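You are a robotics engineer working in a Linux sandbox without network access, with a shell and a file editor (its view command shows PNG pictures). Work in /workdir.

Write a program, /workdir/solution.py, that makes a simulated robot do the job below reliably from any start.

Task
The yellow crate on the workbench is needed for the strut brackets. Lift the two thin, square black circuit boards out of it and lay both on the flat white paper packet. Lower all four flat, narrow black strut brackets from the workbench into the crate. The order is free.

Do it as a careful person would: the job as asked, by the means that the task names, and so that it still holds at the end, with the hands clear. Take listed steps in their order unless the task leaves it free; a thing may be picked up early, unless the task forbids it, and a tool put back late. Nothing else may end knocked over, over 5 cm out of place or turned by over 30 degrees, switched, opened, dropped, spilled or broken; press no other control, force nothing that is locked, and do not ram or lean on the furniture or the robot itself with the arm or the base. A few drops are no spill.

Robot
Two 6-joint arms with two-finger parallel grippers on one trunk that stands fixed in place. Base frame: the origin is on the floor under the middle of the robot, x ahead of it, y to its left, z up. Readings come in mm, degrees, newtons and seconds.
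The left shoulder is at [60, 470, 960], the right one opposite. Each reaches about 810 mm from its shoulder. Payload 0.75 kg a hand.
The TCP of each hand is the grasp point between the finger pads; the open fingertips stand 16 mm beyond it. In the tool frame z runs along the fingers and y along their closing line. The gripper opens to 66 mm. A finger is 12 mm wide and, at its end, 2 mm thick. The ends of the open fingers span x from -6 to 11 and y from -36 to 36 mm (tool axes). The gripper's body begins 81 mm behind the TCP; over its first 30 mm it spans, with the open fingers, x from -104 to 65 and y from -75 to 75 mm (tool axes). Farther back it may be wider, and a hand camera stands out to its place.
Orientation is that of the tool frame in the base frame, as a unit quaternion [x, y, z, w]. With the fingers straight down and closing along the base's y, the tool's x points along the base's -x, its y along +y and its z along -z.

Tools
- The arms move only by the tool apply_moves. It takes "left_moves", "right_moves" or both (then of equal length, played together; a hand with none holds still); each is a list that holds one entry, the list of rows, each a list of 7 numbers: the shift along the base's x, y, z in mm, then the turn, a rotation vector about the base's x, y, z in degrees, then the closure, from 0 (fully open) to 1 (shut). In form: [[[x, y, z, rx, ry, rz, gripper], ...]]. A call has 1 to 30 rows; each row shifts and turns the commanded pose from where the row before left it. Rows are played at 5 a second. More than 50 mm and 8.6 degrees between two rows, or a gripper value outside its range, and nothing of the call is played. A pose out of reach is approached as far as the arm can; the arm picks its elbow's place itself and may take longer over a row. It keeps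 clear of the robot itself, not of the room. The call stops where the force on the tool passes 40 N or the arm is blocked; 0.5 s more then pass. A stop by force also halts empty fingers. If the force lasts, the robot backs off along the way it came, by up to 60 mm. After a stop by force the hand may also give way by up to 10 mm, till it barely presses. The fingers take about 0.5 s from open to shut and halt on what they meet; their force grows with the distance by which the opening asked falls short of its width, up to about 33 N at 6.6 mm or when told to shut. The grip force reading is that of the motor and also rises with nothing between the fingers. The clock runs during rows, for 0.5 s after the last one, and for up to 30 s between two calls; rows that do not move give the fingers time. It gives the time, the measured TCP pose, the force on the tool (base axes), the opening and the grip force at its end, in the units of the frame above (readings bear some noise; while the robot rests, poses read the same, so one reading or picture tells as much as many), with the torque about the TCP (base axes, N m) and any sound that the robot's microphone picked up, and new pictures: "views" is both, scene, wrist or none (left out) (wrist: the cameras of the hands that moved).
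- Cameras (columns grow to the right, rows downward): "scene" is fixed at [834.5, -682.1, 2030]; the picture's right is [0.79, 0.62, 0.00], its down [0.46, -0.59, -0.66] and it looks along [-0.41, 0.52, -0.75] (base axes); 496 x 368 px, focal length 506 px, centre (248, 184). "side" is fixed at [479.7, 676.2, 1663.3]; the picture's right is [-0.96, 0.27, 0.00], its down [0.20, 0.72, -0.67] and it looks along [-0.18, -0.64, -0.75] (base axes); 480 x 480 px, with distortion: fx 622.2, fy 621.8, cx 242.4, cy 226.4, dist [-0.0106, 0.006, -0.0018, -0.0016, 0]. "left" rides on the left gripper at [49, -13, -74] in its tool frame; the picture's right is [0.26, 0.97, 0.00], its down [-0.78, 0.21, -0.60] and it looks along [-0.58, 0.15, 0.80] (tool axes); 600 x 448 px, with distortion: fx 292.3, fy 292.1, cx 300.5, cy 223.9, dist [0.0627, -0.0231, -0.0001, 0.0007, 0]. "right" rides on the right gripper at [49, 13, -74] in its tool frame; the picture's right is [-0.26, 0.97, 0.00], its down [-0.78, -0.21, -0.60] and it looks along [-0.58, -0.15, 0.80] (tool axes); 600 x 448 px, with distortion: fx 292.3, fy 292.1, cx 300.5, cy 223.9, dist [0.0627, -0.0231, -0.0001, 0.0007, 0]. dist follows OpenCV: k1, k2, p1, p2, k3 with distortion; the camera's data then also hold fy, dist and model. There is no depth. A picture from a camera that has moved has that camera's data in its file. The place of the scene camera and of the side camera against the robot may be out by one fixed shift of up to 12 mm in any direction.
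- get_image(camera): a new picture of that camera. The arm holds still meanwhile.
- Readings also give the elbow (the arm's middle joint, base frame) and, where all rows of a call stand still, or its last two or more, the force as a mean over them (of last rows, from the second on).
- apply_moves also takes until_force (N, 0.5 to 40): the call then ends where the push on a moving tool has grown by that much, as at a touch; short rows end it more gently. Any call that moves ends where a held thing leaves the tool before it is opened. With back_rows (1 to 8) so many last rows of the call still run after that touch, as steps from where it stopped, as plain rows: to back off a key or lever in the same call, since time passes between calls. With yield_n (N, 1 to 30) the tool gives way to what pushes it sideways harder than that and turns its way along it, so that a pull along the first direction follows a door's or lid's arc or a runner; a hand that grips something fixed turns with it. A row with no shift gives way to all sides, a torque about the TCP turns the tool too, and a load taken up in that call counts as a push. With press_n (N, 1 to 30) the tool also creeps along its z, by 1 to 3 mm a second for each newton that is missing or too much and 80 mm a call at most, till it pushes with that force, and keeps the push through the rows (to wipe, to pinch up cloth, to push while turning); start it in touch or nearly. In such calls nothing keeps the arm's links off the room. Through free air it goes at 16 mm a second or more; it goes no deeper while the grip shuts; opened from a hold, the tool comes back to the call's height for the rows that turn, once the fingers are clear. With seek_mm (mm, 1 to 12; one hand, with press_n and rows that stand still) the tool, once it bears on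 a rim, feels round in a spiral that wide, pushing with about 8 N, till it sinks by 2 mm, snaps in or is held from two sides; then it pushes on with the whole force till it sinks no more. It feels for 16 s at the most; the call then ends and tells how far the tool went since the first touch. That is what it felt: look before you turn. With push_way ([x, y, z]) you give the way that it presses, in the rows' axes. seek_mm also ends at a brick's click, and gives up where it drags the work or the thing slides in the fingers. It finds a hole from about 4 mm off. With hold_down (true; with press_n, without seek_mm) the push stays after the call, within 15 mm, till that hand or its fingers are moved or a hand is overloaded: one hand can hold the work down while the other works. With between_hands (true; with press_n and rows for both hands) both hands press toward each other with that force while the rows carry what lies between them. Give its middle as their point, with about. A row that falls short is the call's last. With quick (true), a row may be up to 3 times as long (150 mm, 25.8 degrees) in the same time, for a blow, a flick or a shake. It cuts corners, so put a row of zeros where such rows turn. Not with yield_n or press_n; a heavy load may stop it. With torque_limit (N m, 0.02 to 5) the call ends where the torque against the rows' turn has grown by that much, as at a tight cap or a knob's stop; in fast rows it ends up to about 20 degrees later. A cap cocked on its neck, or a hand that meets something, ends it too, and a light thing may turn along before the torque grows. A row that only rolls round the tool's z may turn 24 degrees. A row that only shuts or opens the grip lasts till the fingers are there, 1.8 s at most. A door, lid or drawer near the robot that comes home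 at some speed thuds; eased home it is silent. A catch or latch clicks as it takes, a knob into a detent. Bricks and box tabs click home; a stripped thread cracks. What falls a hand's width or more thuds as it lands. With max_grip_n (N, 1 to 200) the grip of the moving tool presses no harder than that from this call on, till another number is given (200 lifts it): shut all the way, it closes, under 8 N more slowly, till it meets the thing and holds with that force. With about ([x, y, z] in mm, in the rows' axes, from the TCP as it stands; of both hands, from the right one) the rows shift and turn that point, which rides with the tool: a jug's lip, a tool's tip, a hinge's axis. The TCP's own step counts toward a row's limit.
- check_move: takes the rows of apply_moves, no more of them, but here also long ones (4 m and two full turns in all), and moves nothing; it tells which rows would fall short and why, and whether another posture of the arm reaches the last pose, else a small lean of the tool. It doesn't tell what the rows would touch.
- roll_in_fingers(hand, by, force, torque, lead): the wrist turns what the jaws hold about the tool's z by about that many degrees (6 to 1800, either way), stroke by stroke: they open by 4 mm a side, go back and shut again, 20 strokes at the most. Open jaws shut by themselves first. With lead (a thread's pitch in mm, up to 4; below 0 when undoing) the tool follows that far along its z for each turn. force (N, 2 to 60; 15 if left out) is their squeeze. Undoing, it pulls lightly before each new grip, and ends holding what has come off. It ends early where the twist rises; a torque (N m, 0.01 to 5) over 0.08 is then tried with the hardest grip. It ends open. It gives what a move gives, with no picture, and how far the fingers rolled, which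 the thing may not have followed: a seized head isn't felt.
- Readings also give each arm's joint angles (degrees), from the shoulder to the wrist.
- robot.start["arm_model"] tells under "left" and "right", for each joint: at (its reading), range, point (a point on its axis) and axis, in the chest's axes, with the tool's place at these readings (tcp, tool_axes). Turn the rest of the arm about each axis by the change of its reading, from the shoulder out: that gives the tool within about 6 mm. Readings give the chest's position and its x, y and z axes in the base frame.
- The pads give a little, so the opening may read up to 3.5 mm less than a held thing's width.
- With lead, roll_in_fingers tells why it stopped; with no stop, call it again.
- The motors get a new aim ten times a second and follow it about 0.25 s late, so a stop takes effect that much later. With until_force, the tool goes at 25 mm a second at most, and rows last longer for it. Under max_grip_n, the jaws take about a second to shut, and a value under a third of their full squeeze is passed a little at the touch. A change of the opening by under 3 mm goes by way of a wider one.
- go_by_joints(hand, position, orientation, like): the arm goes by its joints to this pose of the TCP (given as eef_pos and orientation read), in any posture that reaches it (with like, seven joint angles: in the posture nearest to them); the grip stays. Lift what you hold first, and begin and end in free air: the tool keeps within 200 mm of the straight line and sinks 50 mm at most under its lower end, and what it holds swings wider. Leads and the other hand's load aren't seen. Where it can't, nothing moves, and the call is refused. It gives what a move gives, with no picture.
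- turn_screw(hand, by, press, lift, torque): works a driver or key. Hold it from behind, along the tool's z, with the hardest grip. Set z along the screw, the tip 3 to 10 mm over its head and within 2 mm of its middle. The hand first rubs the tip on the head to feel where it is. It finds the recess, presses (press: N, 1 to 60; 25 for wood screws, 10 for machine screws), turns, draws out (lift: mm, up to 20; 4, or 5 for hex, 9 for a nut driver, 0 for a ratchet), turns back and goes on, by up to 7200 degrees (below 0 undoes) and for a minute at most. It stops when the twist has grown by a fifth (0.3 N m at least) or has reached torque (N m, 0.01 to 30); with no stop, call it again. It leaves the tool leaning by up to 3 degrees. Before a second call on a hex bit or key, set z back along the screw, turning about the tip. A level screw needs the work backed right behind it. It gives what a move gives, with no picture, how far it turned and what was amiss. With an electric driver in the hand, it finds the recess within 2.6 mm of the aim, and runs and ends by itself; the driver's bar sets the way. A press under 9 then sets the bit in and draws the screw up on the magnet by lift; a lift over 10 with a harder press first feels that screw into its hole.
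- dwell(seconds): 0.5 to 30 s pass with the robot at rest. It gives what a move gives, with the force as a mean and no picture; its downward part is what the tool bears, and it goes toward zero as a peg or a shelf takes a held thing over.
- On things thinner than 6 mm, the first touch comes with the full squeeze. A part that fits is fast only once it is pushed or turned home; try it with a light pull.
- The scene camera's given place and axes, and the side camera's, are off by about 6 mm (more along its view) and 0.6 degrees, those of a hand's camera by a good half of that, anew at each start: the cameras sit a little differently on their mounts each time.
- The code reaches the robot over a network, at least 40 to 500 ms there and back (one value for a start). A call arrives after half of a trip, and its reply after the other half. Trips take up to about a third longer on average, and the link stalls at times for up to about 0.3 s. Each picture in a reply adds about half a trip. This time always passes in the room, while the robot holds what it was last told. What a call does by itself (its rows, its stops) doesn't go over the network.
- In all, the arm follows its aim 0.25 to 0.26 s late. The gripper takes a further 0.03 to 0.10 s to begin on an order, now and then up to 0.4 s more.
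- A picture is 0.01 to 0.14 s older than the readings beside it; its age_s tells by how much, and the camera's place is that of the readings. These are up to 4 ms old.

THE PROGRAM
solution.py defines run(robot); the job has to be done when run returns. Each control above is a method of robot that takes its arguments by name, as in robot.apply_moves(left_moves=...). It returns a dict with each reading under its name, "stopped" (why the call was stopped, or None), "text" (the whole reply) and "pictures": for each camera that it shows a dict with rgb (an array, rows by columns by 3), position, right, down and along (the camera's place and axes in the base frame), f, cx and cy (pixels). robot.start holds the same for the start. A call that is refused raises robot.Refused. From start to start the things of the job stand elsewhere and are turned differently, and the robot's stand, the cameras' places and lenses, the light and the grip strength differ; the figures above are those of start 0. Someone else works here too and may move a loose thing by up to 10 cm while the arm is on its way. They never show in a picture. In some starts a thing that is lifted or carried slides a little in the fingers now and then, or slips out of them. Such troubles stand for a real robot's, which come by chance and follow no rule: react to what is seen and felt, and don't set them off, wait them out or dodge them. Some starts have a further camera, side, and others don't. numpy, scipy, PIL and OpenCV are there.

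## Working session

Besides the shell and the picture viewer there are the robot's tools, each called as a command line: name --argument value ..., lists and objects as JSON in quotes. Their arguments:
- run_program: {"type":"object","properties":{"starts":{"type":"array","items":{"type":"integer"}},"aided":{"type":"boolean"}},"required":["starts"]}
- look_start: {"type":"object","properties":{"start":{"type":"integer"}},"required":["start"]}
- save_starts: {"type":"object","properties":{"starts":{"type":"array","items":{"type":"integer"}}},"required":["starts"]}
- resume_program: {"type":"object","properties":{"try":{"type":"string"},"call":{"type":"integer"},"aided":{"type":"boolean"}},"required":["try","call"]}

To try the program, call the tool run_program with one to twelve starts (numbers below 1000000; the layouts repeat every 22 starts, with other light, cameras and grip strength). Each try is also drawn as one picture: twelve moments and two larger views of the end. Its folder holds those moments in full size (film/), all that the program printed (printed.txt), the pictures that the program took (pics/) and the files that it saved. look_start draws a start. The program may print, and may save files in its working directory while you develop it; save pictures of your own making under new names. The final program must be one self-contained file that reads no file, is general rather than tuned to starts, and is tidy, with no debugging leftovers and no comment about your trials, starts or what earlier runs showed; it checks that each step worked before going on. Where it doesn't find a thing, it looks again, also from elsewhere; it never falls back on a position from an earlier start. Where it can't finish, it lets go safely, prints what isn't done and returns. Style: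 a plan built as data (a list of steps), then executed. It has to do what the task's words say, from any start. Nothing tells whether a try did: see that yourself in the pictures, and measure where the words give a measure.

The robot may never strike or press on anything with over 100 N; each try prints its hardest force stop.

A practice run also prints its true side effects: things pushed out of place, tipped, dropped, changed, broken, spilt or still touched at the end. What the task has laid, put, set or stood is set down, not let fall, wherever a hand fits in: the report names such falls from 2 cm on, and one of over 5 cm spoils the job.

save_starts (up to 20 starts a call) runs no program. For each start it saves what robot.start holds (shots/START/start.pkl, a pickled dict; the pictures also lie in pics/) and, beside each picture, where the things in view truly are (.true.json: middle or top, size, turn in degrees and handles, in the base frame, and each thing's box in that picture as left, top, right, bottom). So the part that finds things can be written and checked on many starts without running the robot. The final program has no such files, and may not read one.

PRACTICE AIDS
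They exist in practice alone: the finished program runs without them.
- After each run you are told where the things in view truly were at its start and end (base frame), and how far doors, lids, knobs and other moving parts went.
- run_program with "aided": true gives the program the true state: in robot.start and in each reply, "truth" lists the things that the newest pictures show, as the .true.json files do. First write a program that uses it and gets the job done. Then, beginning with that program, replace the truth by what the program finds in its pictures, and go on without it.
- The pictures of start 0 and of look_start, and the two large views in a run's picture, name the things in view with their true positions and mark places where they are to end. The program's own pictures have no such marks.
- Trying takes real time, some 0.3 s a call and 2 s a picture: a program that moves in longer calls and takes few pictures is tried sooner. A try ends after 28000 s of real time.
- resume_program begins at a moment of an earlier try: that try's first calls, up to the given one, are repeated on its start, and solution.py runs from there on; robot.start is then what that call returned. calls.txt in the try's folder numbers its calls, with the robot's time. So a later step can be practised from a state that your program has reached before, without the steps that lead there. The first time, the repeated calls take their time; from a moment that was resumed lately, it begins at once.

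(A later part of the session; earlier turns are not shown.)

```bash
cd /workdir; cat > truths.py <<'EOF'
import json,pickle,glob,numpy as np
def things(s):
    out={}
    for c in ['scene','left','right','side']:
        try: t=json.load(open(f'shots/{s}/pics/000_{c}.true.json'))
        except FileNotFoundError: continue
        for th in t['things']:
            out[(th['name'],tuple(th['centre']))]=th
    return list(out.values())
if __name__=='__main__':
  for s in range(40):
    st=pickle.load(open(f'shots/{s}/start.pkl','rb'))
    print('==',s,list(st['pictures']),st['left_eef_pos'],st['right_eef_pos'],st['chest position'],st['pictures']['scene']['position'],st['pictures']['scene']['f'], st['pictures'].get('side',{}).get('position'))
    for th in sorted(things(s),key=lambda t:t['name']):
        if th['name'] in('lock nut','round pod lid'): continue
        print('   ',th['name'],th['centre'],th['size'],th['yaw'],th['tilt'],th['foot_top_z'])
EOF
python3 truths.py | head -270
```

```text
== 0 ['scene', 'right', 'left', 'side'] [299.5, 292.3, 1158.0] [300.7, -470.5, 1158.3] [0.1, 0.1, 960.1] [ 834.5 -682.1 2030. ] 505.5 [ 479.7  676.2 1663.3]
    nut bag [364.0, 341.0, 909.0] [66.0, 173.0, 19.0] -18.0 0 [900.0, 919.0]
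    parachute pod [616.0, 449.0, 955.0] [179.0, 179.0, 110.0] -17.0 0 [900.0, 1010.0]
    square sensor board [272.0, 173.0, 907.0] [40.0, 40.0, 4.0] -45.0 1 [904.0, 910.0]
    square sensor board [307.0, 208.0, 908.0] [40.0, 40.0, 4.0] -45.0 1 [905.0, 910.0]
    strut bracket [410.0, 123.0, 904.0] [56.0, 16.0, 9.0] -174.0 0 [900.0, 909.0]
    strut bracket [432.0, 164.0, 904.0] [56.0, 16.0, 9.0] -81.0 0 [900.0, 909.0]
    strut bracket [462.0, 132.0, 904.0] [56.0, 16.0, 9.0] -82.0 0 [900.0, 909.0]
    strut bracket [442.0, 79.0, 904.0] [56.0, 16.0, 9.0] -79.0 0 [900.0, 909.0]
    white packet [522.0, 255.0, 902.0] [100.0, 130.0, 5.0] -113.0 0 [900.0, 905.0]
    yellow crate [289.0, 190.0, 936.0] [110.0, 140.0, 70.0] -45.0 1 [900.0, 972.0]
== 1 ['scene', 'right', 'left', 'side'] [300.8, 470.2, 1179.2] [281.2, -216.1, 1181.5] [-0.0, -0.1, 960.0] [1014.7  307.3 1756.3] 439.8 [ 859.8 -358.7 1754.6]
    square sensor board [414.0, -70.0, 907.0] [40.0, 40.0, 4.0] -90.0 1 [904.0, 910.0]
    square sensor board [465.0, -70.0, 908.0] [40.0, 40.0, 4.0] -90.0 1 [905.0, 910.0]
    strut bracket [477.0, -203.0, 904.0] [56.0, 16.0, 9.0] 141.0 0 [900.0, 909.0]
    strut bracket [522.0, -190.0, 904.0] [56.0, 16.0, 9.0] -126.0 0 [900.0, 909.0]
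    strut bracket [520.0, -234.0, 904.0] [56.0, 16.0, 9.0] -127.0 0 [900.0, 909.0]
    strut bracket [469.0, -257.0, 904.0] [56.0, 16.0, 9.0] -124.0 0 [900.0, 909.0]
    white packet [627.0, -196.0, 902.0] [100.0, 130.0, 5.0] -108.0 0 [900.0, 905.0]
    yellow crate [439.0, -70.0, 936.0] [110.0, 140.0, 70.0] -90.0 1 [900.0, 972.0]
== 2 ['scene', 'right', 'left', 'side'] [300.5, 469.9, 1157.6] [269.2, -230.4, 1157.8] [0.0, -0.1, 959.8] [ 990.5  388.1 1659.6] 456.1 [ 857.3 -355.3 1657.3]
    square sensor board [364.0, -20.0, 907.0] [40.0, 40.0, 4.0] -90.0 1 [904.0, 910.0]
    square sensor board [415.0, -20.0, 908.0] [40.0, 40.0, 4.0] -90.0 1 [905.0, 910.0]
    strut bracket [427.0, -153.0, 904.0] [56.0, 16.0, 9.0] 141.0 0 [900.0, 909.0]
    strut bracket [472.0, -140.0, 904.0] [56.0, 16.0, 9.0] -126.0 0 [900.0, 909.0]
    strut bracket [470.0, -183.0, 904.0] [56.0, 16.0, 9.0] -127.0 0 [900.0, 909.0]
    strut bracket [419.0, -206.0, 904.0] [56.0, 16.0, 9.0] -124.0 0 [900.0, 909.0]
    white packet [566.0, -156.0, 902.0] [100.0, 130.0, 5.0] -179.0 0 [900.0, 905.0]
    yellow crate [389.0, -20.0, 936.0] [110.0, 140.0, 70.0] -90.0 1 [900.0, 972.0]
== 3 ['scene', 'right', 'left', 'side'] [300.5, 469.5, 1175.1] [273.7, -225.3, 1177.9] [0.1, 0.1, 959.9] [-189.  -347.2 1595.8] 505.5 [ 951.1 -186.  1720.7]
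    square sensor board [364.0, -20.0, 907.0] [40.0, 40.0, 4.0] -90.0 1 [904.0, 910.0]
    square sensor board [415.0, -20.0, 908.0] [40.0, 40.0, 4.0] -90.0 1 [905.0, 910.0]
    strut bracket [427.0, -153.0, 904.0] [56.0, 16.0, 9.0] 141.0 0 [900.0, 909.0]
    strut bracket [472.0, -140.0, 904.0] [56.0, 16.0, 9.0] -126.0 0 [900.0, 909.0]
    strut bracket [470.0, -183.0, 904.0] [56.0, 16.0, 9.0] -127.0 0 [900.0, 909.0]
    strut bracket [419.0, -206.0, 904.0] [56.0, 16.0, 9.0] -124.0 0 [900.0, 909.0]
    white packet [588.0, -145.0, 902.0] [100.0, 130.0, 5.0] 19.0 0 [900.0, 905.0]
    yellow crate [389.0, -20.0, 936.0] [110.0, 140.0, 70.0] -90.0 1 [900.0, 972.0]
== 4 ['scene', 'right', 'left', 'side'] [300.2, 470.4, 1158.0] [279.8, -217.3, 1182.1] [-0.0, -0.2, 959.9] [ 732.4 -565.  2095.6] 505.5 [ 714.3  509.2 1816.7]
    nut bag [548.0, -16.0, 909.0] [66.0, 173.0, 19.0] -63.0 0 [900.0, 919.0]
    square sensor board [364.0, -70.0, 907.0] [40.0, 40.0, 4.0] -90.0 1 [904.0, 910.0]
    square sensor board [415.0, -70.0, 908.0] [40.0, 40.0, 4.0] -90.0 1 [905.0, 910.0]
    strut bracket [427.0, -203.0, 904.0] [56.0, 16.0, 9.0] 141.0 0 [900.0, 909.0]
    strut bracket [472.0, -190.0, 904.0] [56.0, 16.0, 9.0] -126.0 0 [900.0, 909.0]
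    strut bracket [470.0, -234.0, 904.0] [56.0, 16.0, 9.0] -127.0 0 [900.0, 909.0]
    strut bracket [419.0, -257.0, 904.0] [56.0, 16.0, 9.0] -124.0 0 [900.0, 909.0]
    white packet [565.0, -202.0, 902.0] [100.0, 130.0, 5.0] -173.0 0 [900.0, 905.0]
    yellow crate [389.0, -70.0, 936.0] [110.0, 140.0, 70.0] -90.0 1 [900.0, 972.0]
== 5 ['scene', 'right', 'left', 'side'] [300.8, 470.4, 1172.5] [271.9, -226.8, 1178.0] [-0.0, -0.1, 959.9] [ 958.   -31.5 1788.3] 430.9 [ 488.7 -502.2 1787. ]
    square sensor board [364.0, -20.0, 907.0] [40.0, 40.0, 4.0] -90.0 1 [904.0, 910.0]
    square sensor board [415.0, -20.0, 908.0] [40.0, 40.0, 4.0] -90.0 1 [905.0, 910.0]
    strut bracket [427.0, -153.0, 904.0] [56.0, 16.0, 9.0] 141.0 0 [900.0, 909.0]
    strut bracket [472.0, -140.0, 904.0] [56.0, 16.0, 9.0] -126.0 0 [900.0, 909.0]
    strut bracket [470.0, -183.0, 904.0] [56.0, 16.0, 9.0] -127.0 0 [900.0, 909.0]
    strut bracket [419.0, -206.0, 904.0] [56.0, 16.0, 9.0] -124.0 0 [900.0, 909.0]
    white packet [563.0, -225.0, 902.0] [100.0, 130.0, 5.0] 9.0 0 [900.0, 905.0]
    yellow crate [389.0, -20.0, 936.0] [110.0, 140.0, 70.0] -90.0 1 [900.0, 972.0]
== 6 ['scene', 'right', 'left', 'side'] [300.3, 470.7, 1158.4] [315.5, -275.5, 1157.8] [0.0, 0.1, 960.2] [ 590.1 -409.7 1767.9] 400.3 [ 196.7  594.3 1779.6]
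    square sensor board [364.0, -20.0, 907.0] [40.0, 40.0, 4.0] -90.0 1 [904.0, 910.0]
    square sensor board [415.0, -20.0, 908.0] [40.0, 40.0, 4.0] -90.0 1 [905.0, 910.0]
    strut bracket [427.0, -153.0, 904.0] [56.0, 16.0, 9.0] 141.0 0 [900.0, 909.0]
    strut bracket [472.0, -140.0, 904.0] [56.0, 16.0, 9.0] -126.0 0 [900.0, 909.0]
    strut bracket [470.0, -184.0, 904.0] [56.0, 16.0, 9.0] -127.0 0 [900.0, 909.0]
    strut bracket [419.0, -207.0, 904.0] [56.0, 16.0, 9.0] -124.0 0 [900.0, 909.0]
    white packet [587.0, -134.0, 902.0] [100.0, 130.0, 5.0] -73.0 0 [900.0, 905.0]
    yellow crate [389.0, -20.0, 936.0] [110.0, 140.0, 70.0] -90.0 1 [900.0, 972.0]
== 7 ['scene', 'right', 'left', 'side'] [300.6, 469.7, 1157.9] [293.3, -199.5, 1156.5] [0.1, -0.1, 960.0] [1056.4  364.3 1640.5] 451.5 [ 871.9 -405.7 1638.3]
    nut bag [548.0, 34.0, 909.0] [66.0, 173.0, 19.0] -63.0 0 [900.0, 919.0]
    square sensor board [364.0, -20.0, 907.0] [40.0, 40.0, 4.0] -90.0 1 [904.0, 910.0]
    square sensor board [415.0, -20.0, 908.0] [40.0, 40.0, 4.0] -90.0 1 [905.0, 910.0]
    strut bracket [427.0, -153.0, 904.0] [56.0, 16.0, 9.0] 141.0 0 [900.0, 909.0]
    strut bracket [472.0, -140.0, 904.0] [56.0, 16.0, 9.0] -126.0 0 [900.0, 909.0]
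    strut bracket [470.0, -183.0, 904.0] [56.0, 16.0, 9.0] -127.0 0 [900.0, 909.0]
    strut bracket [419.0, -206.0, 904.0] [56.0, 16.0, 9.0] -124.0 0 [900.0, 909.0]
    white packet [580.0, -156.0, 902.0] [100.0, 130.0, 5.0] 108.0 0 [900.0, 905.0]
    yellow crate [389.0, -20.0, 936.0] [110.0, 140.0, 70.0] -90.0 1 [900.0, 972.0]
== 8 ['scene', 'right', 'left', 'side'] [300.3, 469.9, 1157.6] [259.4, -130.1, 1156.7] [-0.0, 0.0, 960.0] [ 904.6 -312.4 1724.5] 370.3 [1008.7  393.2 1726.6]
    square sensor board [414.0, 30.0, 907.0] [40.0, 40.0, 4.0] -90.0 1 [904.0, 910.0]
    square sensor board [465.0, 30.0, 908.0] [40.0, 40.0, 4.0] -90.0 1 [905.0, 910.0]
    strut bracket [477.0, -103.0, 904.0] [56.0, 16.0, 9.0] 141.0 0 [900.0, 909.0]
    strut bracket [522.0, -90.0, 904.0] [56.0, 16.0, 9.0] -126.0 0 [900.0, 909.0]
    strut bracket [520.0, -133.0, 904.0] [56.0, 16.0, 9.0] -127.0 0 [900.0, 909.0]
    strut bracket [469.0, -156.0, 904.0] [56.0, 16.0, 9.0] -124.0 0 [900.0, 909.0]
    white packet [635.0, -160.0, 902.0] [100.0, 130.0, 5.0] -172.0 0 [900.0, 905.0]
    yellow crate [439.0, 30.0, 936.0] [110.0, 140.0, 70.0] -90.0 1 [900.0, 972.0]
== 9 ['scene', 'right', 'left', 'side'] [300.0, 470.2, 1158.1] [267.3, -232.3, 1157.3] [-0.1, -0.2, 960.0] [ 698.6 -606.2 1635.3] 352.4 [1137.5  107.9 1637. ]
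    square sensor board [364.0, -20.0, 907.0] [40.0, 40.0, 4.0] -90.0 1 [904.0, 910.0]
    square sensor board [415.0, -20.0, 908.0] [40.0, 40.0, 4.0] -90.0 1 [905.0, 910.0]
    strut bracket [427.0, -153.0, 904.0] [56.0, 16.0, 9.0] 141.0 0 [900.0, 909.0]
    strut bracket [472.0, -140.0, 904.0] [56.0, 16.0, 9.0] -126.0 0 [900.0, 909.0]
    strut bracket [470.0, -183.0, 904.0] [56.0, 16.0, 9.0] -127.0 0 [900.0, 909.0]
    strut bracket [419.0, -206.0, 904.0] [56.0, 16.0, 9.0] -124.0 0 [900.0, 909.0]
    white packet [575.0, -228.0, 902.0] [100.0, 130.0, 5.0] -155.0 0 [900.0, 905.0]
    yellow crate [389.0, -20.0, 936.0] [110.0, 140.0, 70.0] -90.0 1 [900.0, 972.0]
== 10 ['scene', 'right', 'left', 'side'] [300.4, 470.2, 1158.5] [312.3, -279.0, 1157.4] [0.1, -0.1, 960.0] [ 556.2 -586.9 1713.1] 409.8 [-200.5 -363.8 1661.2]
    square sensor board [364.0, -20.0, 907.0] [40.0, 40.0, 4.0] -90.0 1 [904.0, 910.0]
    square sensor board [415.0, -20.0, 908.0] [40.0, 40.0, 4.0] -90.0 1 [905.0, 910.0]
    strut bracket [427.0, -153.0, 904.0] [56.0, 16.0, 9.0] 141.0 0 [900.0, 909.0]
    strut bracket [472.0, -140.0, 904.0] [56.0, 16.0, 9.0] -126.0 0 [900.0, 909.0]
    strut bracket [470.0, -183.0, 904.0] [56.0, 16.0, 9.0] -127.0 0 [900.0, 909.0]
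    strut bracket [419.0, -206.0, 904.0] [56.0, 16.0, 9.0] -124.0 0 [900.0, 909.0]
    white packet [569.0, -250.0, 902.0] [100.0, 130.0, 5.0] -81.0 0 [900.0, 905.0]
    yellow crate [389.0, -20.0, 936.0] [110.0, 140.0, 70.0] -90.0 1 [900.0, 972.0]
== 11 ['scene', 'right', 'left', 'side'] [280.2, 74.6, 1156.0] [270.6, -228.8, 1157.8] [0.0, -0.1, 959.9] [ 618.2  338.2 1688.1] 505.5 [ 956.9 -830.9 2274.2]
    nut bag [548.0, 34.0, 909.0] [66.0, 173.0, 19.0] -63.0 0 [900.0, 919.0]
    square sensor board [364.0, -20.0, 907.0] [40.0, 40.0, 4.0] -90.0 1 [904.0, 910.0]
    square sensor board [415.0, -20.0, 908.0] [40.0, 40.0, 4.0] -90.0 1 [905.0, 910.0]
    strut bracket [427.0, -153.0, 904.0] [56.0, 16.0, 9.0] 141.0 0 [900.0, 909.0]
    strut bracket [472.0, -140.0, 904.0] [56.0, 16.0, 9.0] -126.0 0 [900.0, 909.0]
    strut bracket [470.0, -183.0, 904.0] [56.0, 16.0, 9.0] -127.0 0 [900.0, 909.0]
    strut bracket [419.0, -206.0, 904.0] [56.0, 16.0, 9.0] -124.0 0 [900.0, 909.0]
    white packet [570.0, -138.0, 902.0] [100.0, 130.0, 5.0] 167.0 0 [900.0, 905.0]
    yellow crate [389.0, -20.0, 936.0] [110.0, 140.0, 70.0] -90.0 1 [900.0, 972.0]
== 12 ['scene', 'right', 'left', 'side'] [300.4, 470.0, 1158.0] [298.8, -190.3, 1156.8] [-0.1, 0.1, 960.2] [ 599.4 -409.2 1836. ] 411.0 [ 679.7  573.  1838. ]
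    nut bag [598.0, 34.0, 909.0] [66.0, 173.0, 19.0] -63.0 0 [900.0, 919.0]
    square sensor board [414.0, -20.0, 907.0] [40.0, 40.0, 4.0] -90.0 1 [904.0, 910.0]
    square sensor board [465.0, -20.0, 908.0] [40.0, 40.0, 4.0] -90.0 1 [905.0, 910.0]
    strut bracket [477.0, -153.0, 904.0] [56.0, 16.0, 9.0] 141.0 0 [900.0, 909.0]
    strut bracket [522.0, -140.0, 904.0] [56.0, 16.0, 9.0] -126.0 0 [900.0, 909.0]
    strut bracket [520.0, -184.0, 904.0] [56.0, 16.0, 9.0] -127.0 0 [900.0, 909.0]
    strut bracket [469.0, -207.0, 904.0] [56.0, 16.0, 9.0] -124.0 0 [900.0, 909.0]
    white packet [627.0, -188.0, 902.0] [100.0, 130.0, 5.0] -148.0 0 [900.0, 905.0]
    yellow crate [439.0, -20.0, 936.0] [110.0, 140.0, 70.0] -90.0 1 [900.0, 972.0]
== 13 ['scene', 'right', 'left', 'side'] [300.5, 469.8, 1158.2] [311.2, -280.5, 1157.7] [0.2, 0.1, 959.9] [ 597.5 -672.9 1626.6] 397.3 [1062.6 -307.6 1627.4]
    square sensor board [364.0, -20.0, 907.0] [40.0, 40.0, 4.0] -90.0 1 [904.0, 910.0]
    square sensor board [415.0, -20.0, 908.0] [40.0, 40.0, 4.0] -90.0 1 [905.0, 910.0]
    strut bracket [427.0, -153.0, 904.0] [56.0, 16.0, 9.0] 141.0 0 [900.0, 909.0]
    strut bracket [472.0, -140.0, 904.0] [56.0, 16.0, 9.0] -126.0 0 [900.0, 909.0]
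    strut bracket [470.0, -184.0, 904.0] [56.0, 16.0, 9.0] -127.0 0 [900.0, 909.0]
    strut bracket [419.0, -207.0, 904.0] [56.0, 16.0, 9.0] -124.0 0 [900.0, 909.0]
    white packet [580.0, -245.0, 902.0] [100.0, 130.0, 5.0] -148.0 0 [900.0, 905.0]
    yellow crate [389.0, -20.0, 936.0] [110.0, 140.0, 70.0] -90.0 1 [900.0, 972.0]
== 14 ['scene', 'right', 'left', 'side'] [300.3, 470.1, 1158.5] [300.0, -189.0, 1157.2] [0.2, 0.2, 959.9] [ 743.3 -529.2 1640.8] 357.6 [1118.3  188.8 1642.6]
    nut bag [548.0, 34.0, 909.0] [66.0, 173.0, 19.0] -63.0 0 [900.0, 919.0]
    square sensor board [364.0, -20.0, 907.0] [40.0, 40.0, 4.0] -90.0 1 [904.0, 910.0]
    square sensor board [415.0, -20.0, 908.0] [40.0, 40.0, 4.0] -90.0 1 [905.0, 910.0]
    strut bracket [427.0, -153.0, 904.0] [56.0, 16.0, 9.0] 141.0 0 [900.0, 909.0]
    strut bracket [472.0, -140.0, 904.0] [56.0, 16.0, 9.0] -126.0 0 [900.0, 909.0]
    strut bracket [470.0, -183.0, 904.0] [56.0, 16.0, 9.0] -127.0 0 [900.0, 909.0]
    strut bracket [419.0, -206.0, 904.0] [56.0, 16.0, 9.0] -124.0 0 [900.0, 909.0]
    white packet [586.0, -168.0, 902.0] [100.0, 130.0, 5.0] 53.0 0 [900.0, 905.0]
    yellow crate [389.0, -20.0, 936.0] [110.0, 140.0, 70.0] -90.0 1 [900.0, 972.0]
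== 15 ['scene', 'right', 'left', 'side'] [300.1, 470.1, 1157.8] [272.8, -317.5, 1157.7] [0.1, -0.2, 959.9] [-273.1 -250.  1714.5] 496.5 [ 995.1 -128.1 1713.9]
    square sensor board [314.0, -70.0, 907.0] [40.0, 40.0, 4.0] -90.0 1 [904.0, 910.0]
    square sensor board [365.0, -70.0, 908.0] [40.0, 40.0, 4.0] -90.0 1 [905.0, 910.0]
    strut bracket [377.0, -203.0, 904.0] [56.0, 16.0, 9.0] 141.0 0 [900.0, 909.0]
    strut bracket [422.0, -190.0, 904.0] [56.0, 16.0, 9.0] -126.0 0 [900.0, 909.0]
    strut bracket [420.0, -233.0, 904.0] [56.0, 16.0, 9.0] -127.0 0 [900.0, 909.0]
    strut bracket [369.0, -256.0, 904.0] [56.0, 16.0, 9.0] -124.0 0 [900.0, 909.0]
    white packet [523.0, -247.0, 902.0] [100.0, 130.0, 5.0] 13.0 0 [900.0, 905.0]
    yellow crate [339.0, -70.0, 936.0] [110.0, 140.0, 70.0] -90.0 1 [900.0, 972.0]
== 16 ['scene', 'right', 'left', 'side'] [300.5, 470.0, 1158.0] [311.4, -279.3, 1157.7] [-0.0, 0.1, 959.9] [1056.9 -356.8 1623.1] 397.6 [ 568.5 -707.  1622.4]
    nut bag [548.0, -16.0, 909.0] [66.0, 173.0, 19.0] -63.0 0 [900.0, 919.0]
    square sensor board [364.0, -70.0, 907.0] [40.0, 40.0, 4.0] -90.0 1 [904.0, 910.0]
    square sensor board [415.0, -70.0, 908.0] [40.0, 40.0, 4.0] -90.0 1 [905.0, 910.0]
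    strut bracket [427.0, -203.0, 904.0] [56.0, 16.0, 9.0] 141.0 0 [900.0, 909.0]
    strut bracket [472.0, -190.0, 904.0] [56.0, 16.0, 9.0] -126.0 0 [900.0, 909.0]
    strut bracket [470.0, -233.0, 904.0] [56.0, 16.0, 9.0] -127.0 0 [900.0, 909.0]
    strut bracket [419.0, -256.0, 904.0] [56.0, 16.0, 9.0] -124.0 0 [900.0, 909.0]
    white packet [583.0, -278.0, 902.0] [100.0, 130.0, 5.0] -163.0 0 [900.0, 905.0]
    yellow crate [389.0, -70.0, 936.0] [110.0, 140.0, 70.0] -90.0 1 [900.0, 972.0]
== 17 ['scene', 'right', 'left', 'side'] [300.6, 469.7, 1157.9] [272.8, -226.5, 1157.6] [0.1, 0.1, 959.9] [ 885.7  328.5 1796.3] 505.5 [ 599.5 -380.8 1793.7]
    square sensor board [364.0, -20.0, 907.0] [40.0, 40.0, 4.0] -90.0 1 [904.0, 910.0]
    square sensor board [415.0, -20.0, 908.0] [40.0, 40.0, 4.0] -90.0 1 [905.0, 910.0]
    strut bracket [427.0, -153.0, 904.0] [56.0, 16.0, 9.0] 141.0 0 [900.0, 909.0]
    strut bracket [472.0, -140.0, 904.0] [56.0, 16.0, 9.0] -126.0 0 [900.0, 909.0]
    strut bracket [470.0, -183.0, 904.0] [56.0, 16.0, 9.0] -127.0 0 [900.0, 909.0]
    strut bracket [419.0, -206.0, 904.0] [56.0, 16.0, 9.0] -124.0 0 [900.0, 909.0]
    white packet [581.0, -148.0, 902.0] [100.0, 130.0, 5.0] 78.0 0 [900.0, 905.0]
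    yellow crate [389.0, -20.0, 936.0] [110.0, 140.0, 70.0] -90.0 1 [900.0, 972.0]
== 18 ['scene', 'right', 'left', 'side'] [300.4, 470.3, 1158.5] [267.8, -232.0, 1183.4] [0.1, 0.1, 960.1] [ 988.4  290.7 1717.2] 465.9 [ 557.6 -490.5 1714.9]
    square sensor board [364.0, -20.0, 907.0] [40.0, 40.0, 4.0] -90.0 1 [904.0, 910.0]
    square sensor board [415.0, -20.0, 908.0] [40.0, 40.0, 4.0] -90.0 1 [905.0, 910.0]
    strut bracket [427.0, -153.0, 904.0] [56.0, 16.0, 9.0] 141.0 0 [900.0, 909.0]
    strut bracket [472.0, -140.0, 904.0] [56.0, 16.0, 9.0] -126.0 0 [900.0, 909.0]
    strut bracket [470.0, -183.0, 904.0] [56.0, 16.0, 9.0] -127.0 0 [900.0, 909.0]
    strut bracket [419.0, -206.0, 904.0] [56.0, 16.0, 9.0] -124.0 0 [900.0, 909.0]
    white packet [580.0, -139.0, 902.0] [100.0, 130.0, 5.0] 163.0 0 [900.0, 905.0]
    yellow crate [389.0, -20.0, 936.0] [110.0, 140.0, 70.0] -90.0 1 [900.0, 972.0]
== 19 ['scene', 'right', 'left', 'side'] [300.2, 469.8, 1158.1] [305.7, -178.3, 1156.6] [0.1, -0.2, 960.0] [1044.5 -343.7 1591.3] 403.6 [ 255.2 -657.7 1592. ]
    nut bag [598.0, 34.0, 909.0] [66.0, 173.0, 19.0] -63.0 0 [900.0, 919.0]
    square sensor board [414.0, -20.0, 907.0] [40.0, 40.0, 4.0] -90.0 1 [904.0, 910.0]
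    square sensor board [465.0, -20.0, 908.0] [40.0, 40.0, 4.0] -90.0 1 [905.0, 910.0]
    strut bracket [477.0, -153.0, 904.0] [56.0, 16.0, 9.0] 141.0 0 [900.0, 909.0]
    strut bracket [522.0, -140.0, 904.0] [56.0, 16.0, 9.0] -126.0 0 [900.0, 909.0]
    strut bracket [520.0, -183.0, 904.0] [56.0, 16.0, 9.0] -127.0 0 [900.0, 909.0]
    strut bracket [469.0, -206.0, 904.0] [56.0, 16.0, 9.0] -124.0 0 [900.0, 909.0]
    white packet [601.0, -222.0, 902.0] [100.0, 130.0, 5.0] 176.0 0 [900.0, 905.0]
    yellow crate [439.0, -20.0, 936.0] [110.0, 140.0, 70.0] -90.0 1 [900.0, 972.0]
== 20 ['scene', 'right', 'left', 'side'] [300.3, 470.3, 1158.4] [268.1, -232.1, 1157.9] [0.0, 0.2, 960.1] [ 981.8  420.3 1605.8] 457.9 [ 664.9 -506.1 1603.2]
    square sensor board [364.0, -20.0, 907.0] [40.0, 40.0, 4.0] -90.0 1 [904.0, 910.0]
    square sensor board [415.0, -20.0, 908.0] [40.0, 40.0, 4.0] -90.0 1 [905.0, 910.0]
    strut bracket [427.0, -153.0, 904.0] [56.0, 16.0, 9.0] 141.0 0 [900.0, 909.0]
    strut bracket [472.0, -140.0, 904.0] [56.0, 16.0, 9.0] -126.0 0 [900.0, 909.0]
    strut bracket [470.0, -183.0, 904.0] [56.0, 16.0, 9.0] -127.0 0 [900.0, 909.0]
    strut bracket [419.0, -206.0, 904.0] [56.0, 16.0, 9.0] -124.0 0 [900.0, 909.0]
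    white packet [553.0, -129.0, 902.0] [100.0, 130.0, 5.0] -179.0 0 [900.0, 905.0]
    yellow crate [389.0, -20.0, 936.0] [110.0, 140.0, 70.0] -90.0 1 [900.0, 972.0]
== 21 ['scene', 'right', 'left', 'side'] [301.1, 470.0, 1178.7] [292.6, -299.6, 1181.6] [-0.2, 0.1, 960.1] [1003.5 -247.6 1793.4] 392.5 [ 751.4  617.  1795.3]
    square sensor board [414.0, -70.0, 907.0] [40.0, 40.0, 4.0] -90.0 1 [904.0, 910.0]
    square sensor board [465.0, -70.0, 908.0] [40.0, 40.0, 4.0] -90.0 1 [905.0, 910.0]
    strut bracket [477.0, -203.0, 904.0] [56.0, 16.0, 9.0] 141.0 0 [900.0, 909.0]
    strut bracket [522.0, -190.0, 904.0] [56.0, 16.0, 9.0] -126.0 0 [900.0, 909.0]
    strut bracket [520.0, -234.0, 904.0] [56.0, 16.0, 9.0] -127.0 0 [900.0, 909.0]
    strut bracket [469.0, -257.0, 904.0] [56.0, 16.0, 9.0] -124.0 0 [900.0, 909.0]
    white packet [639.0, -284.0, 902.0] [100.0, 130.0, 5.0] 76.0 0 [900.0, 905.0]
    yellow crate [439.0, -70.0, 936.0] [110.0, 140.0, 70.0] -90.0 1 [900.0, 972.0]
== 22 ['scene', 'right', 'left', 'side'] [336.0, 428.3, 1158.2] [300.6, -470.5, 1158.2] [-0.1, -0.0, 959.9] [ 967.2   72.3 1756.2] 400.8 [ 757.4 -750.3 2013.3]
    nut bag [364.0, 341.0, 909.0] [66.0, 173.0, 19.0] -18.0 0 [900.0, 919.0]
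    parachute pod [616.0, 449.0, 955.0] [179.0, 179.0, 110.0] -17.0 0 [900.0, 1010.0]
    square sensor board [272.0, 173.0, 907.0] [40.0, 40.0, 4.0] -45.0 1 [904.0, 910.0]
    square sensor board [307.0, 208.0, 908.0] [40.0, 40.0, 4.0] -45.0 1 [905.0, 910.0]
    strut bracket [410.0, 123.0, 904.0] [56.0, 16.0, 9.0] -174.0 0 [900.0, 909.0]
    strut bracket [432.0, 164.0, 904.0] [56.0, 16.0, 9.0] -81.0 0 [900.0, 909.0]
    strut bracket [462.0, 132.0, 904.0] [56.0, 16.0, 9.0] -82.0 0 [900.0, 909.0]
    strut bracket [442.0, 79.0, 904.0] [56.0, 16.0, 9.0] -79.0 0 [900.0, 909.0]
    white packet [522.0, 255.0, 902.0] [100.0, 130.0, 5.0] -113.0 0 [900.0, 905.0]
    yellow crate [289.0, 190.0, 936.0] [110.0, 140.0, 70.0] -45.0 1 [900.0, 972.0]
== 23 ['scene', 'right', 'left', 'side'] [300.6, 470.0, 1158.1] [312.8, -278.2, 1157.5] [0.0, 0.0, 959.8] [ 888.3 -318.6 1761.9] 360.7 [  988.8 -1079.   2125.4]
    square sensor board [414.0, -70.0, 907.0] [40.0, 40.0, 4.0] -90.0 1 [904.0, 910.0]
    square sensor board [465.0, -70.0, 908.0] [40.0, 40.0, 4.0] -90.0 1 [905.0, 910.0]
    strut bracket [477.0, -203.0, 904.0] [56.0, 16.0, 9.0] 141.0 0 [900.0, 909.0]
    strut bracket [522.0, -190.0, 904.0] [56.0, 16.0, 9.0] -126.0 0 [900.0, 909.0]
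    strut bracket [520.0, -234.0, 904.0] [56.0, 16.0, 9.0] -127.0 0 [900.0, 909.0]
    strut bracket [469.0, -257.0, 904.0] [56.0, 16.0, 9.0] -124.0 0 [900.0, 909.0]
    white packet [627.0, -196.0, 902.0] [100.0, 130.0, 5.0] -108.0 0 [900.0, 905.0]
    yellow crate [439.0, -70.0, 936.0] [110.0, 140.0, 70.0] -90.0 1 [900.0, 972.0]
== 24 ['scene', 'right', 'left', 'side'] [300.3, 470.0, 1157.4] [302.2, -185.6, 1157.1] [0.1, -0.0, 960.0] [ 952.3  456.8 1663.2] 458.4 [ 906.8 -293.3 1660.8]
    nut bag [548.0, 34.0, 909.0] [66.0, 173.0, 19.0] -63.0 0 [900.0, 919.0]
    square sensor board [364.0, -20.0, 907.0] [40.0, 40.0, 4.0] -90.0 1 [904.0, 910.0]
    square sensor board [415.0, -20.0, 908.0] [40.0, 40.0, 4.0] -90.0 1 [905.0, 910.0]
    strut bracket [427.0, -153.0, 904.0] [56.0, 16.0, 9.0] 141.0 0 [900.0, 909.0]
    strut bracket [472.0, -140.0, 904.0] [56.0, 16.0, 9.0] -126.0 0 [900.0, 909.0]
    strut bracket [470.0, -183.0, 904.0] [56.0, 16.0, 9.0] -127.0 0 [900.0, 909.0]
    strut bracket [419.0, -206.0, 904.0] [56.0, 16.0, 9.0] -124.0 0 [900.0, 909.0]
    white packet [566.0, -156.0, 902.0] [100.0, 130.0, 5.0] -179.0 0 [900.0, 905.0]
    yellow crate [389.0, -20.0, 936.0] [110.0, 140.0, 70.0] -90.0 1 [900.0, 972.0]
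== 25 ['scene', 'right', 'left', 'side'] [300.3, 469.7, 1158.3] [269.5, -230.6, 1157.4] [-0.0, 0.1, 960.0] [ 794.9 -526.3 1565.9] 372.8 [-512.7 -450.4 1740.1]
    square sensor board [364.0, -20.0, 907.0] [40.0, 40.0, 4.0] -90.0 1 [904.0, 910.0]
    square sensor board [415.0, -20.0, 908.0] [40.0, 40.0, 4.0] -90.0 1 [905.0, 910.0]
    strut bracket [427.0, -153.0, 904.0] [56.0, 16.0, 9.0] 141.0 0 [900.0, 909.0]
    strut bracket [472.0, -140.0, 904.0] [56.0, 16.0, 9.0] -126.0 0 [900.0, 909.0]
    strut bracket [470.0, -183.0, 904.0] [56.0, 16.0, 9.0] -127.0 0 [900.0, 909.0]
    strut bracket [419.0, -206.0, 904.0] [56.0, 16.0, 9.0] -124.0 0 [900.0, 909.0]
    white packet [588.0, -145.0, 902.0] [100.0, 130.0, 5.0] 19.0 0 [900.0, 905.0]
    yellow crate [389.0, -20.0, 936.0] [110.0, 140.0, 70.0] -90.0 1 [900.0, 972.0]
== 26 ['scene', 'right', 'left', 'side'] [300.3, 470.7, 1158.4] [297.8, -294.3, 1157.5] [-0.1, -0.0, 960.1] [ 483.8 -701.3 2052.2] 488.9 [ 832.6 -261.2 1780.9]
    square sensor board [364.0, -70.0, 907.0] [40.0, 40.0, 4.0] -90.0 1 [904.0, 910.0]
    square sensor board [415.0, -70.0, 908.0] [40.0, 40.0, 4.0] -90.0 1 [905.0, 910.0]
    strut bracket [427.0, -203.0, 904.0] [56.0, 16.0, 9.0] 141.0 0 [900.0, 909.0]
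    strut bracket [472.0, -190.0, 904.0] [56.0, 16.0, 9.0] -126.0 0 [900.0, 909.0]
    strut bracket [470.0, -233.0, 904.0] [56.0, 16.0, 9.0] -127.0 0 [900.0, 909.0]
    strut bracket [419.0, -256.0, 904.0] [56.0, 16.0, 9.0] -124.0 0 [900.0, 909.0]
    white packet [565.0, -202.0, 902.0] [100.0, 130.0, 5.0] -173.0 0 [900.0, 905.0]
    yellow crate [389.0, -70.0, 936.0] [110.0, 140.0, 70.0] -90.0 1 [900.0, 972.0]
== 27 ['scene', 'right', 'left', 'side'] [300.6, 470.4, 1158.0] [305.8, -285.0, 1157.8] [0.0, -0.0, 960.0] [ 933.6 -384.8 1647.4] 386.1 [ 537.1  608.8 1825.8]
    square sensor board [364.0, -20.0, 907.0] [40.0, 40.0, 4.0] -90.0 1 [904.0, 910.0]
    square sensor board [415.0, -20.0, 908.0] [40.0, 40.0, 4.0] -90.0 1 [905.0, 910.0]
    strut bracket [427.0, -153.0, 904.0] [56.0, 16.0, 9.0] 141.0 0 [900.0, 909.0]
    strut bracket [472.0, -140.0, 904.0] [56.0, 16.0, 9.0] -126.0 0 [900.0, 909.0]
    strut bracket [470.0, -184.0, 904.0] [56.0, 16.0, 9.0] -127.0 0 [900.0, 909.0]
    strut bracket [419.0, -207.0, 904.0] [56.0, 16.0, 9.0] -124.0 0 [900.0, 909.0]
    white packet [563.0, -225.0, 902.0] [100.0, 130.0, 5.0] 9.0 0 [900.0, 905.0]
    yellow crate [389.0, -20.0, 936.0] [110.0, 140.0, 70.0] -90.0 1 [900.0, 972.0]
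== 28 ['scene', 'right', 'left', 'side'] [300.6, 470.6, 1178.0] [301.2, -187.0, 1179.5] [0.2, -0.0, 960.1] [ 934.3 -290.5 1656.4] 383.9 [ 974.6  462.  1658.7]
    nut bag [548.0, 34.0, 909.0] [66.0, 173.0, 19.0] -63.0 0 [900.0, 919.0]
    square sensor board [364.0, -20.0, 907.0] [40.0, 40.0, 4.0] -90.0 1 [904.0, 910.0]
    square sensor board [415.0, -20.0, 908.0] [40.0, 40.0, 4.0] -90.0 1 [905.0, 910.0]
    strut bracket [427.0, -153.0, 904.0] [56.0, 16.0, 9.0] 141.0 0 [900.0, 909.0]
    strut bracket [472.0, -140.0, 904.0] [56.0, 16.0, 9.0] -126.0 0 [900.0, 909.0]Exception ignored on flushing sys.stdout:
BrokenPipeError: [Errno 32] Broken pipe
```

```bash
cd /workdir; mkdir -p v; cat > sheet.py <<'EOF'
import pickle,numpy as np,cv2,sys
def sheet(ims,cols,fn):
    h=max(i.shape[0] for i in ims);w=max(i.shape[1] for i in ims)
    rows=(len(ims)+cols-1)//cols
    S=np.zeros((rows*h,cols*w,3),np.uint8)
    for k,i in enumerate(ims):
        S[k//cols*h:k//cols*h+i.shape[0],k%cols*w:k%cols*w+i.shape[1]]=i
    cv2.imwrite(fn,S[:,:,::-1])
if __name__=='__main__':
  for cam in ['scene','left']:
    for a in (0,12):
        ims=[]
        for s in range(a,a+12):
            st=pickle.load(open(f'shots/{s}/start.pkl','rb'))
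            im=st['pictures'][cam]['rgb'].copy()
            cv2.putText(im,str(s),(5,20),0,0.7,(255,0,0),2)
            ims.append(im)
        sheet(ims,4 if cam=='scene' else 3,f'v/{cam}_{a}.png')
EOF
python3 sheet.py
```

```text
(no output)
```

View /workdir/v/scene_0.png

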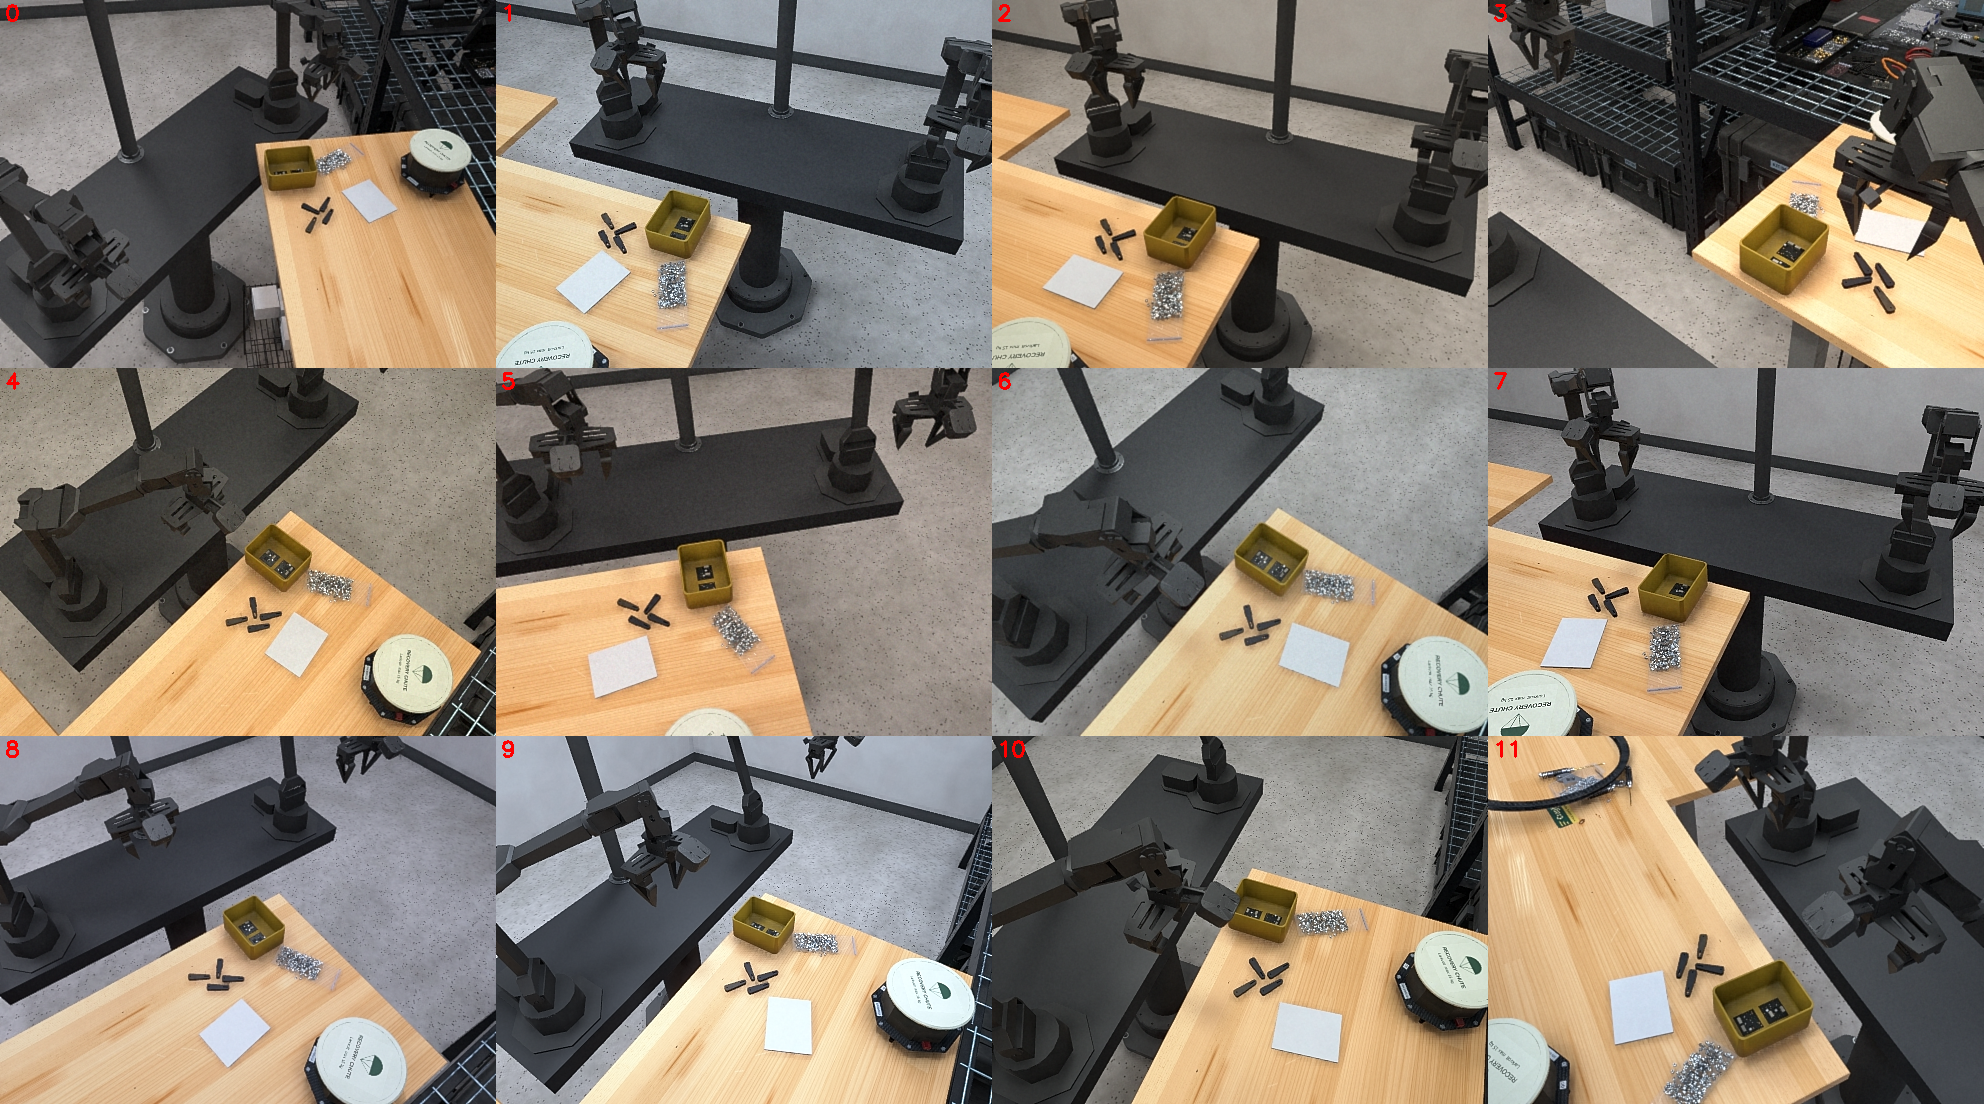

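```bash
cd /workdir; python3 -c "
import pickle,numpy as np,cv2
from sheet import sheet
ims=[]
for s in [1,2,4,7,8,15,16,19,21]:
    st=pickle.load(open(f'shots/{s}/start.pkl','rb'))
    im=st['pictures']['right']['rgb'].copy()
    cv2.putText(im,str(s),(5,20),0,0.7,(255,0,0),2)
    ims.append(im)
sheet(ims,3,'v/right.png')
"
```

```text
(no output)
```

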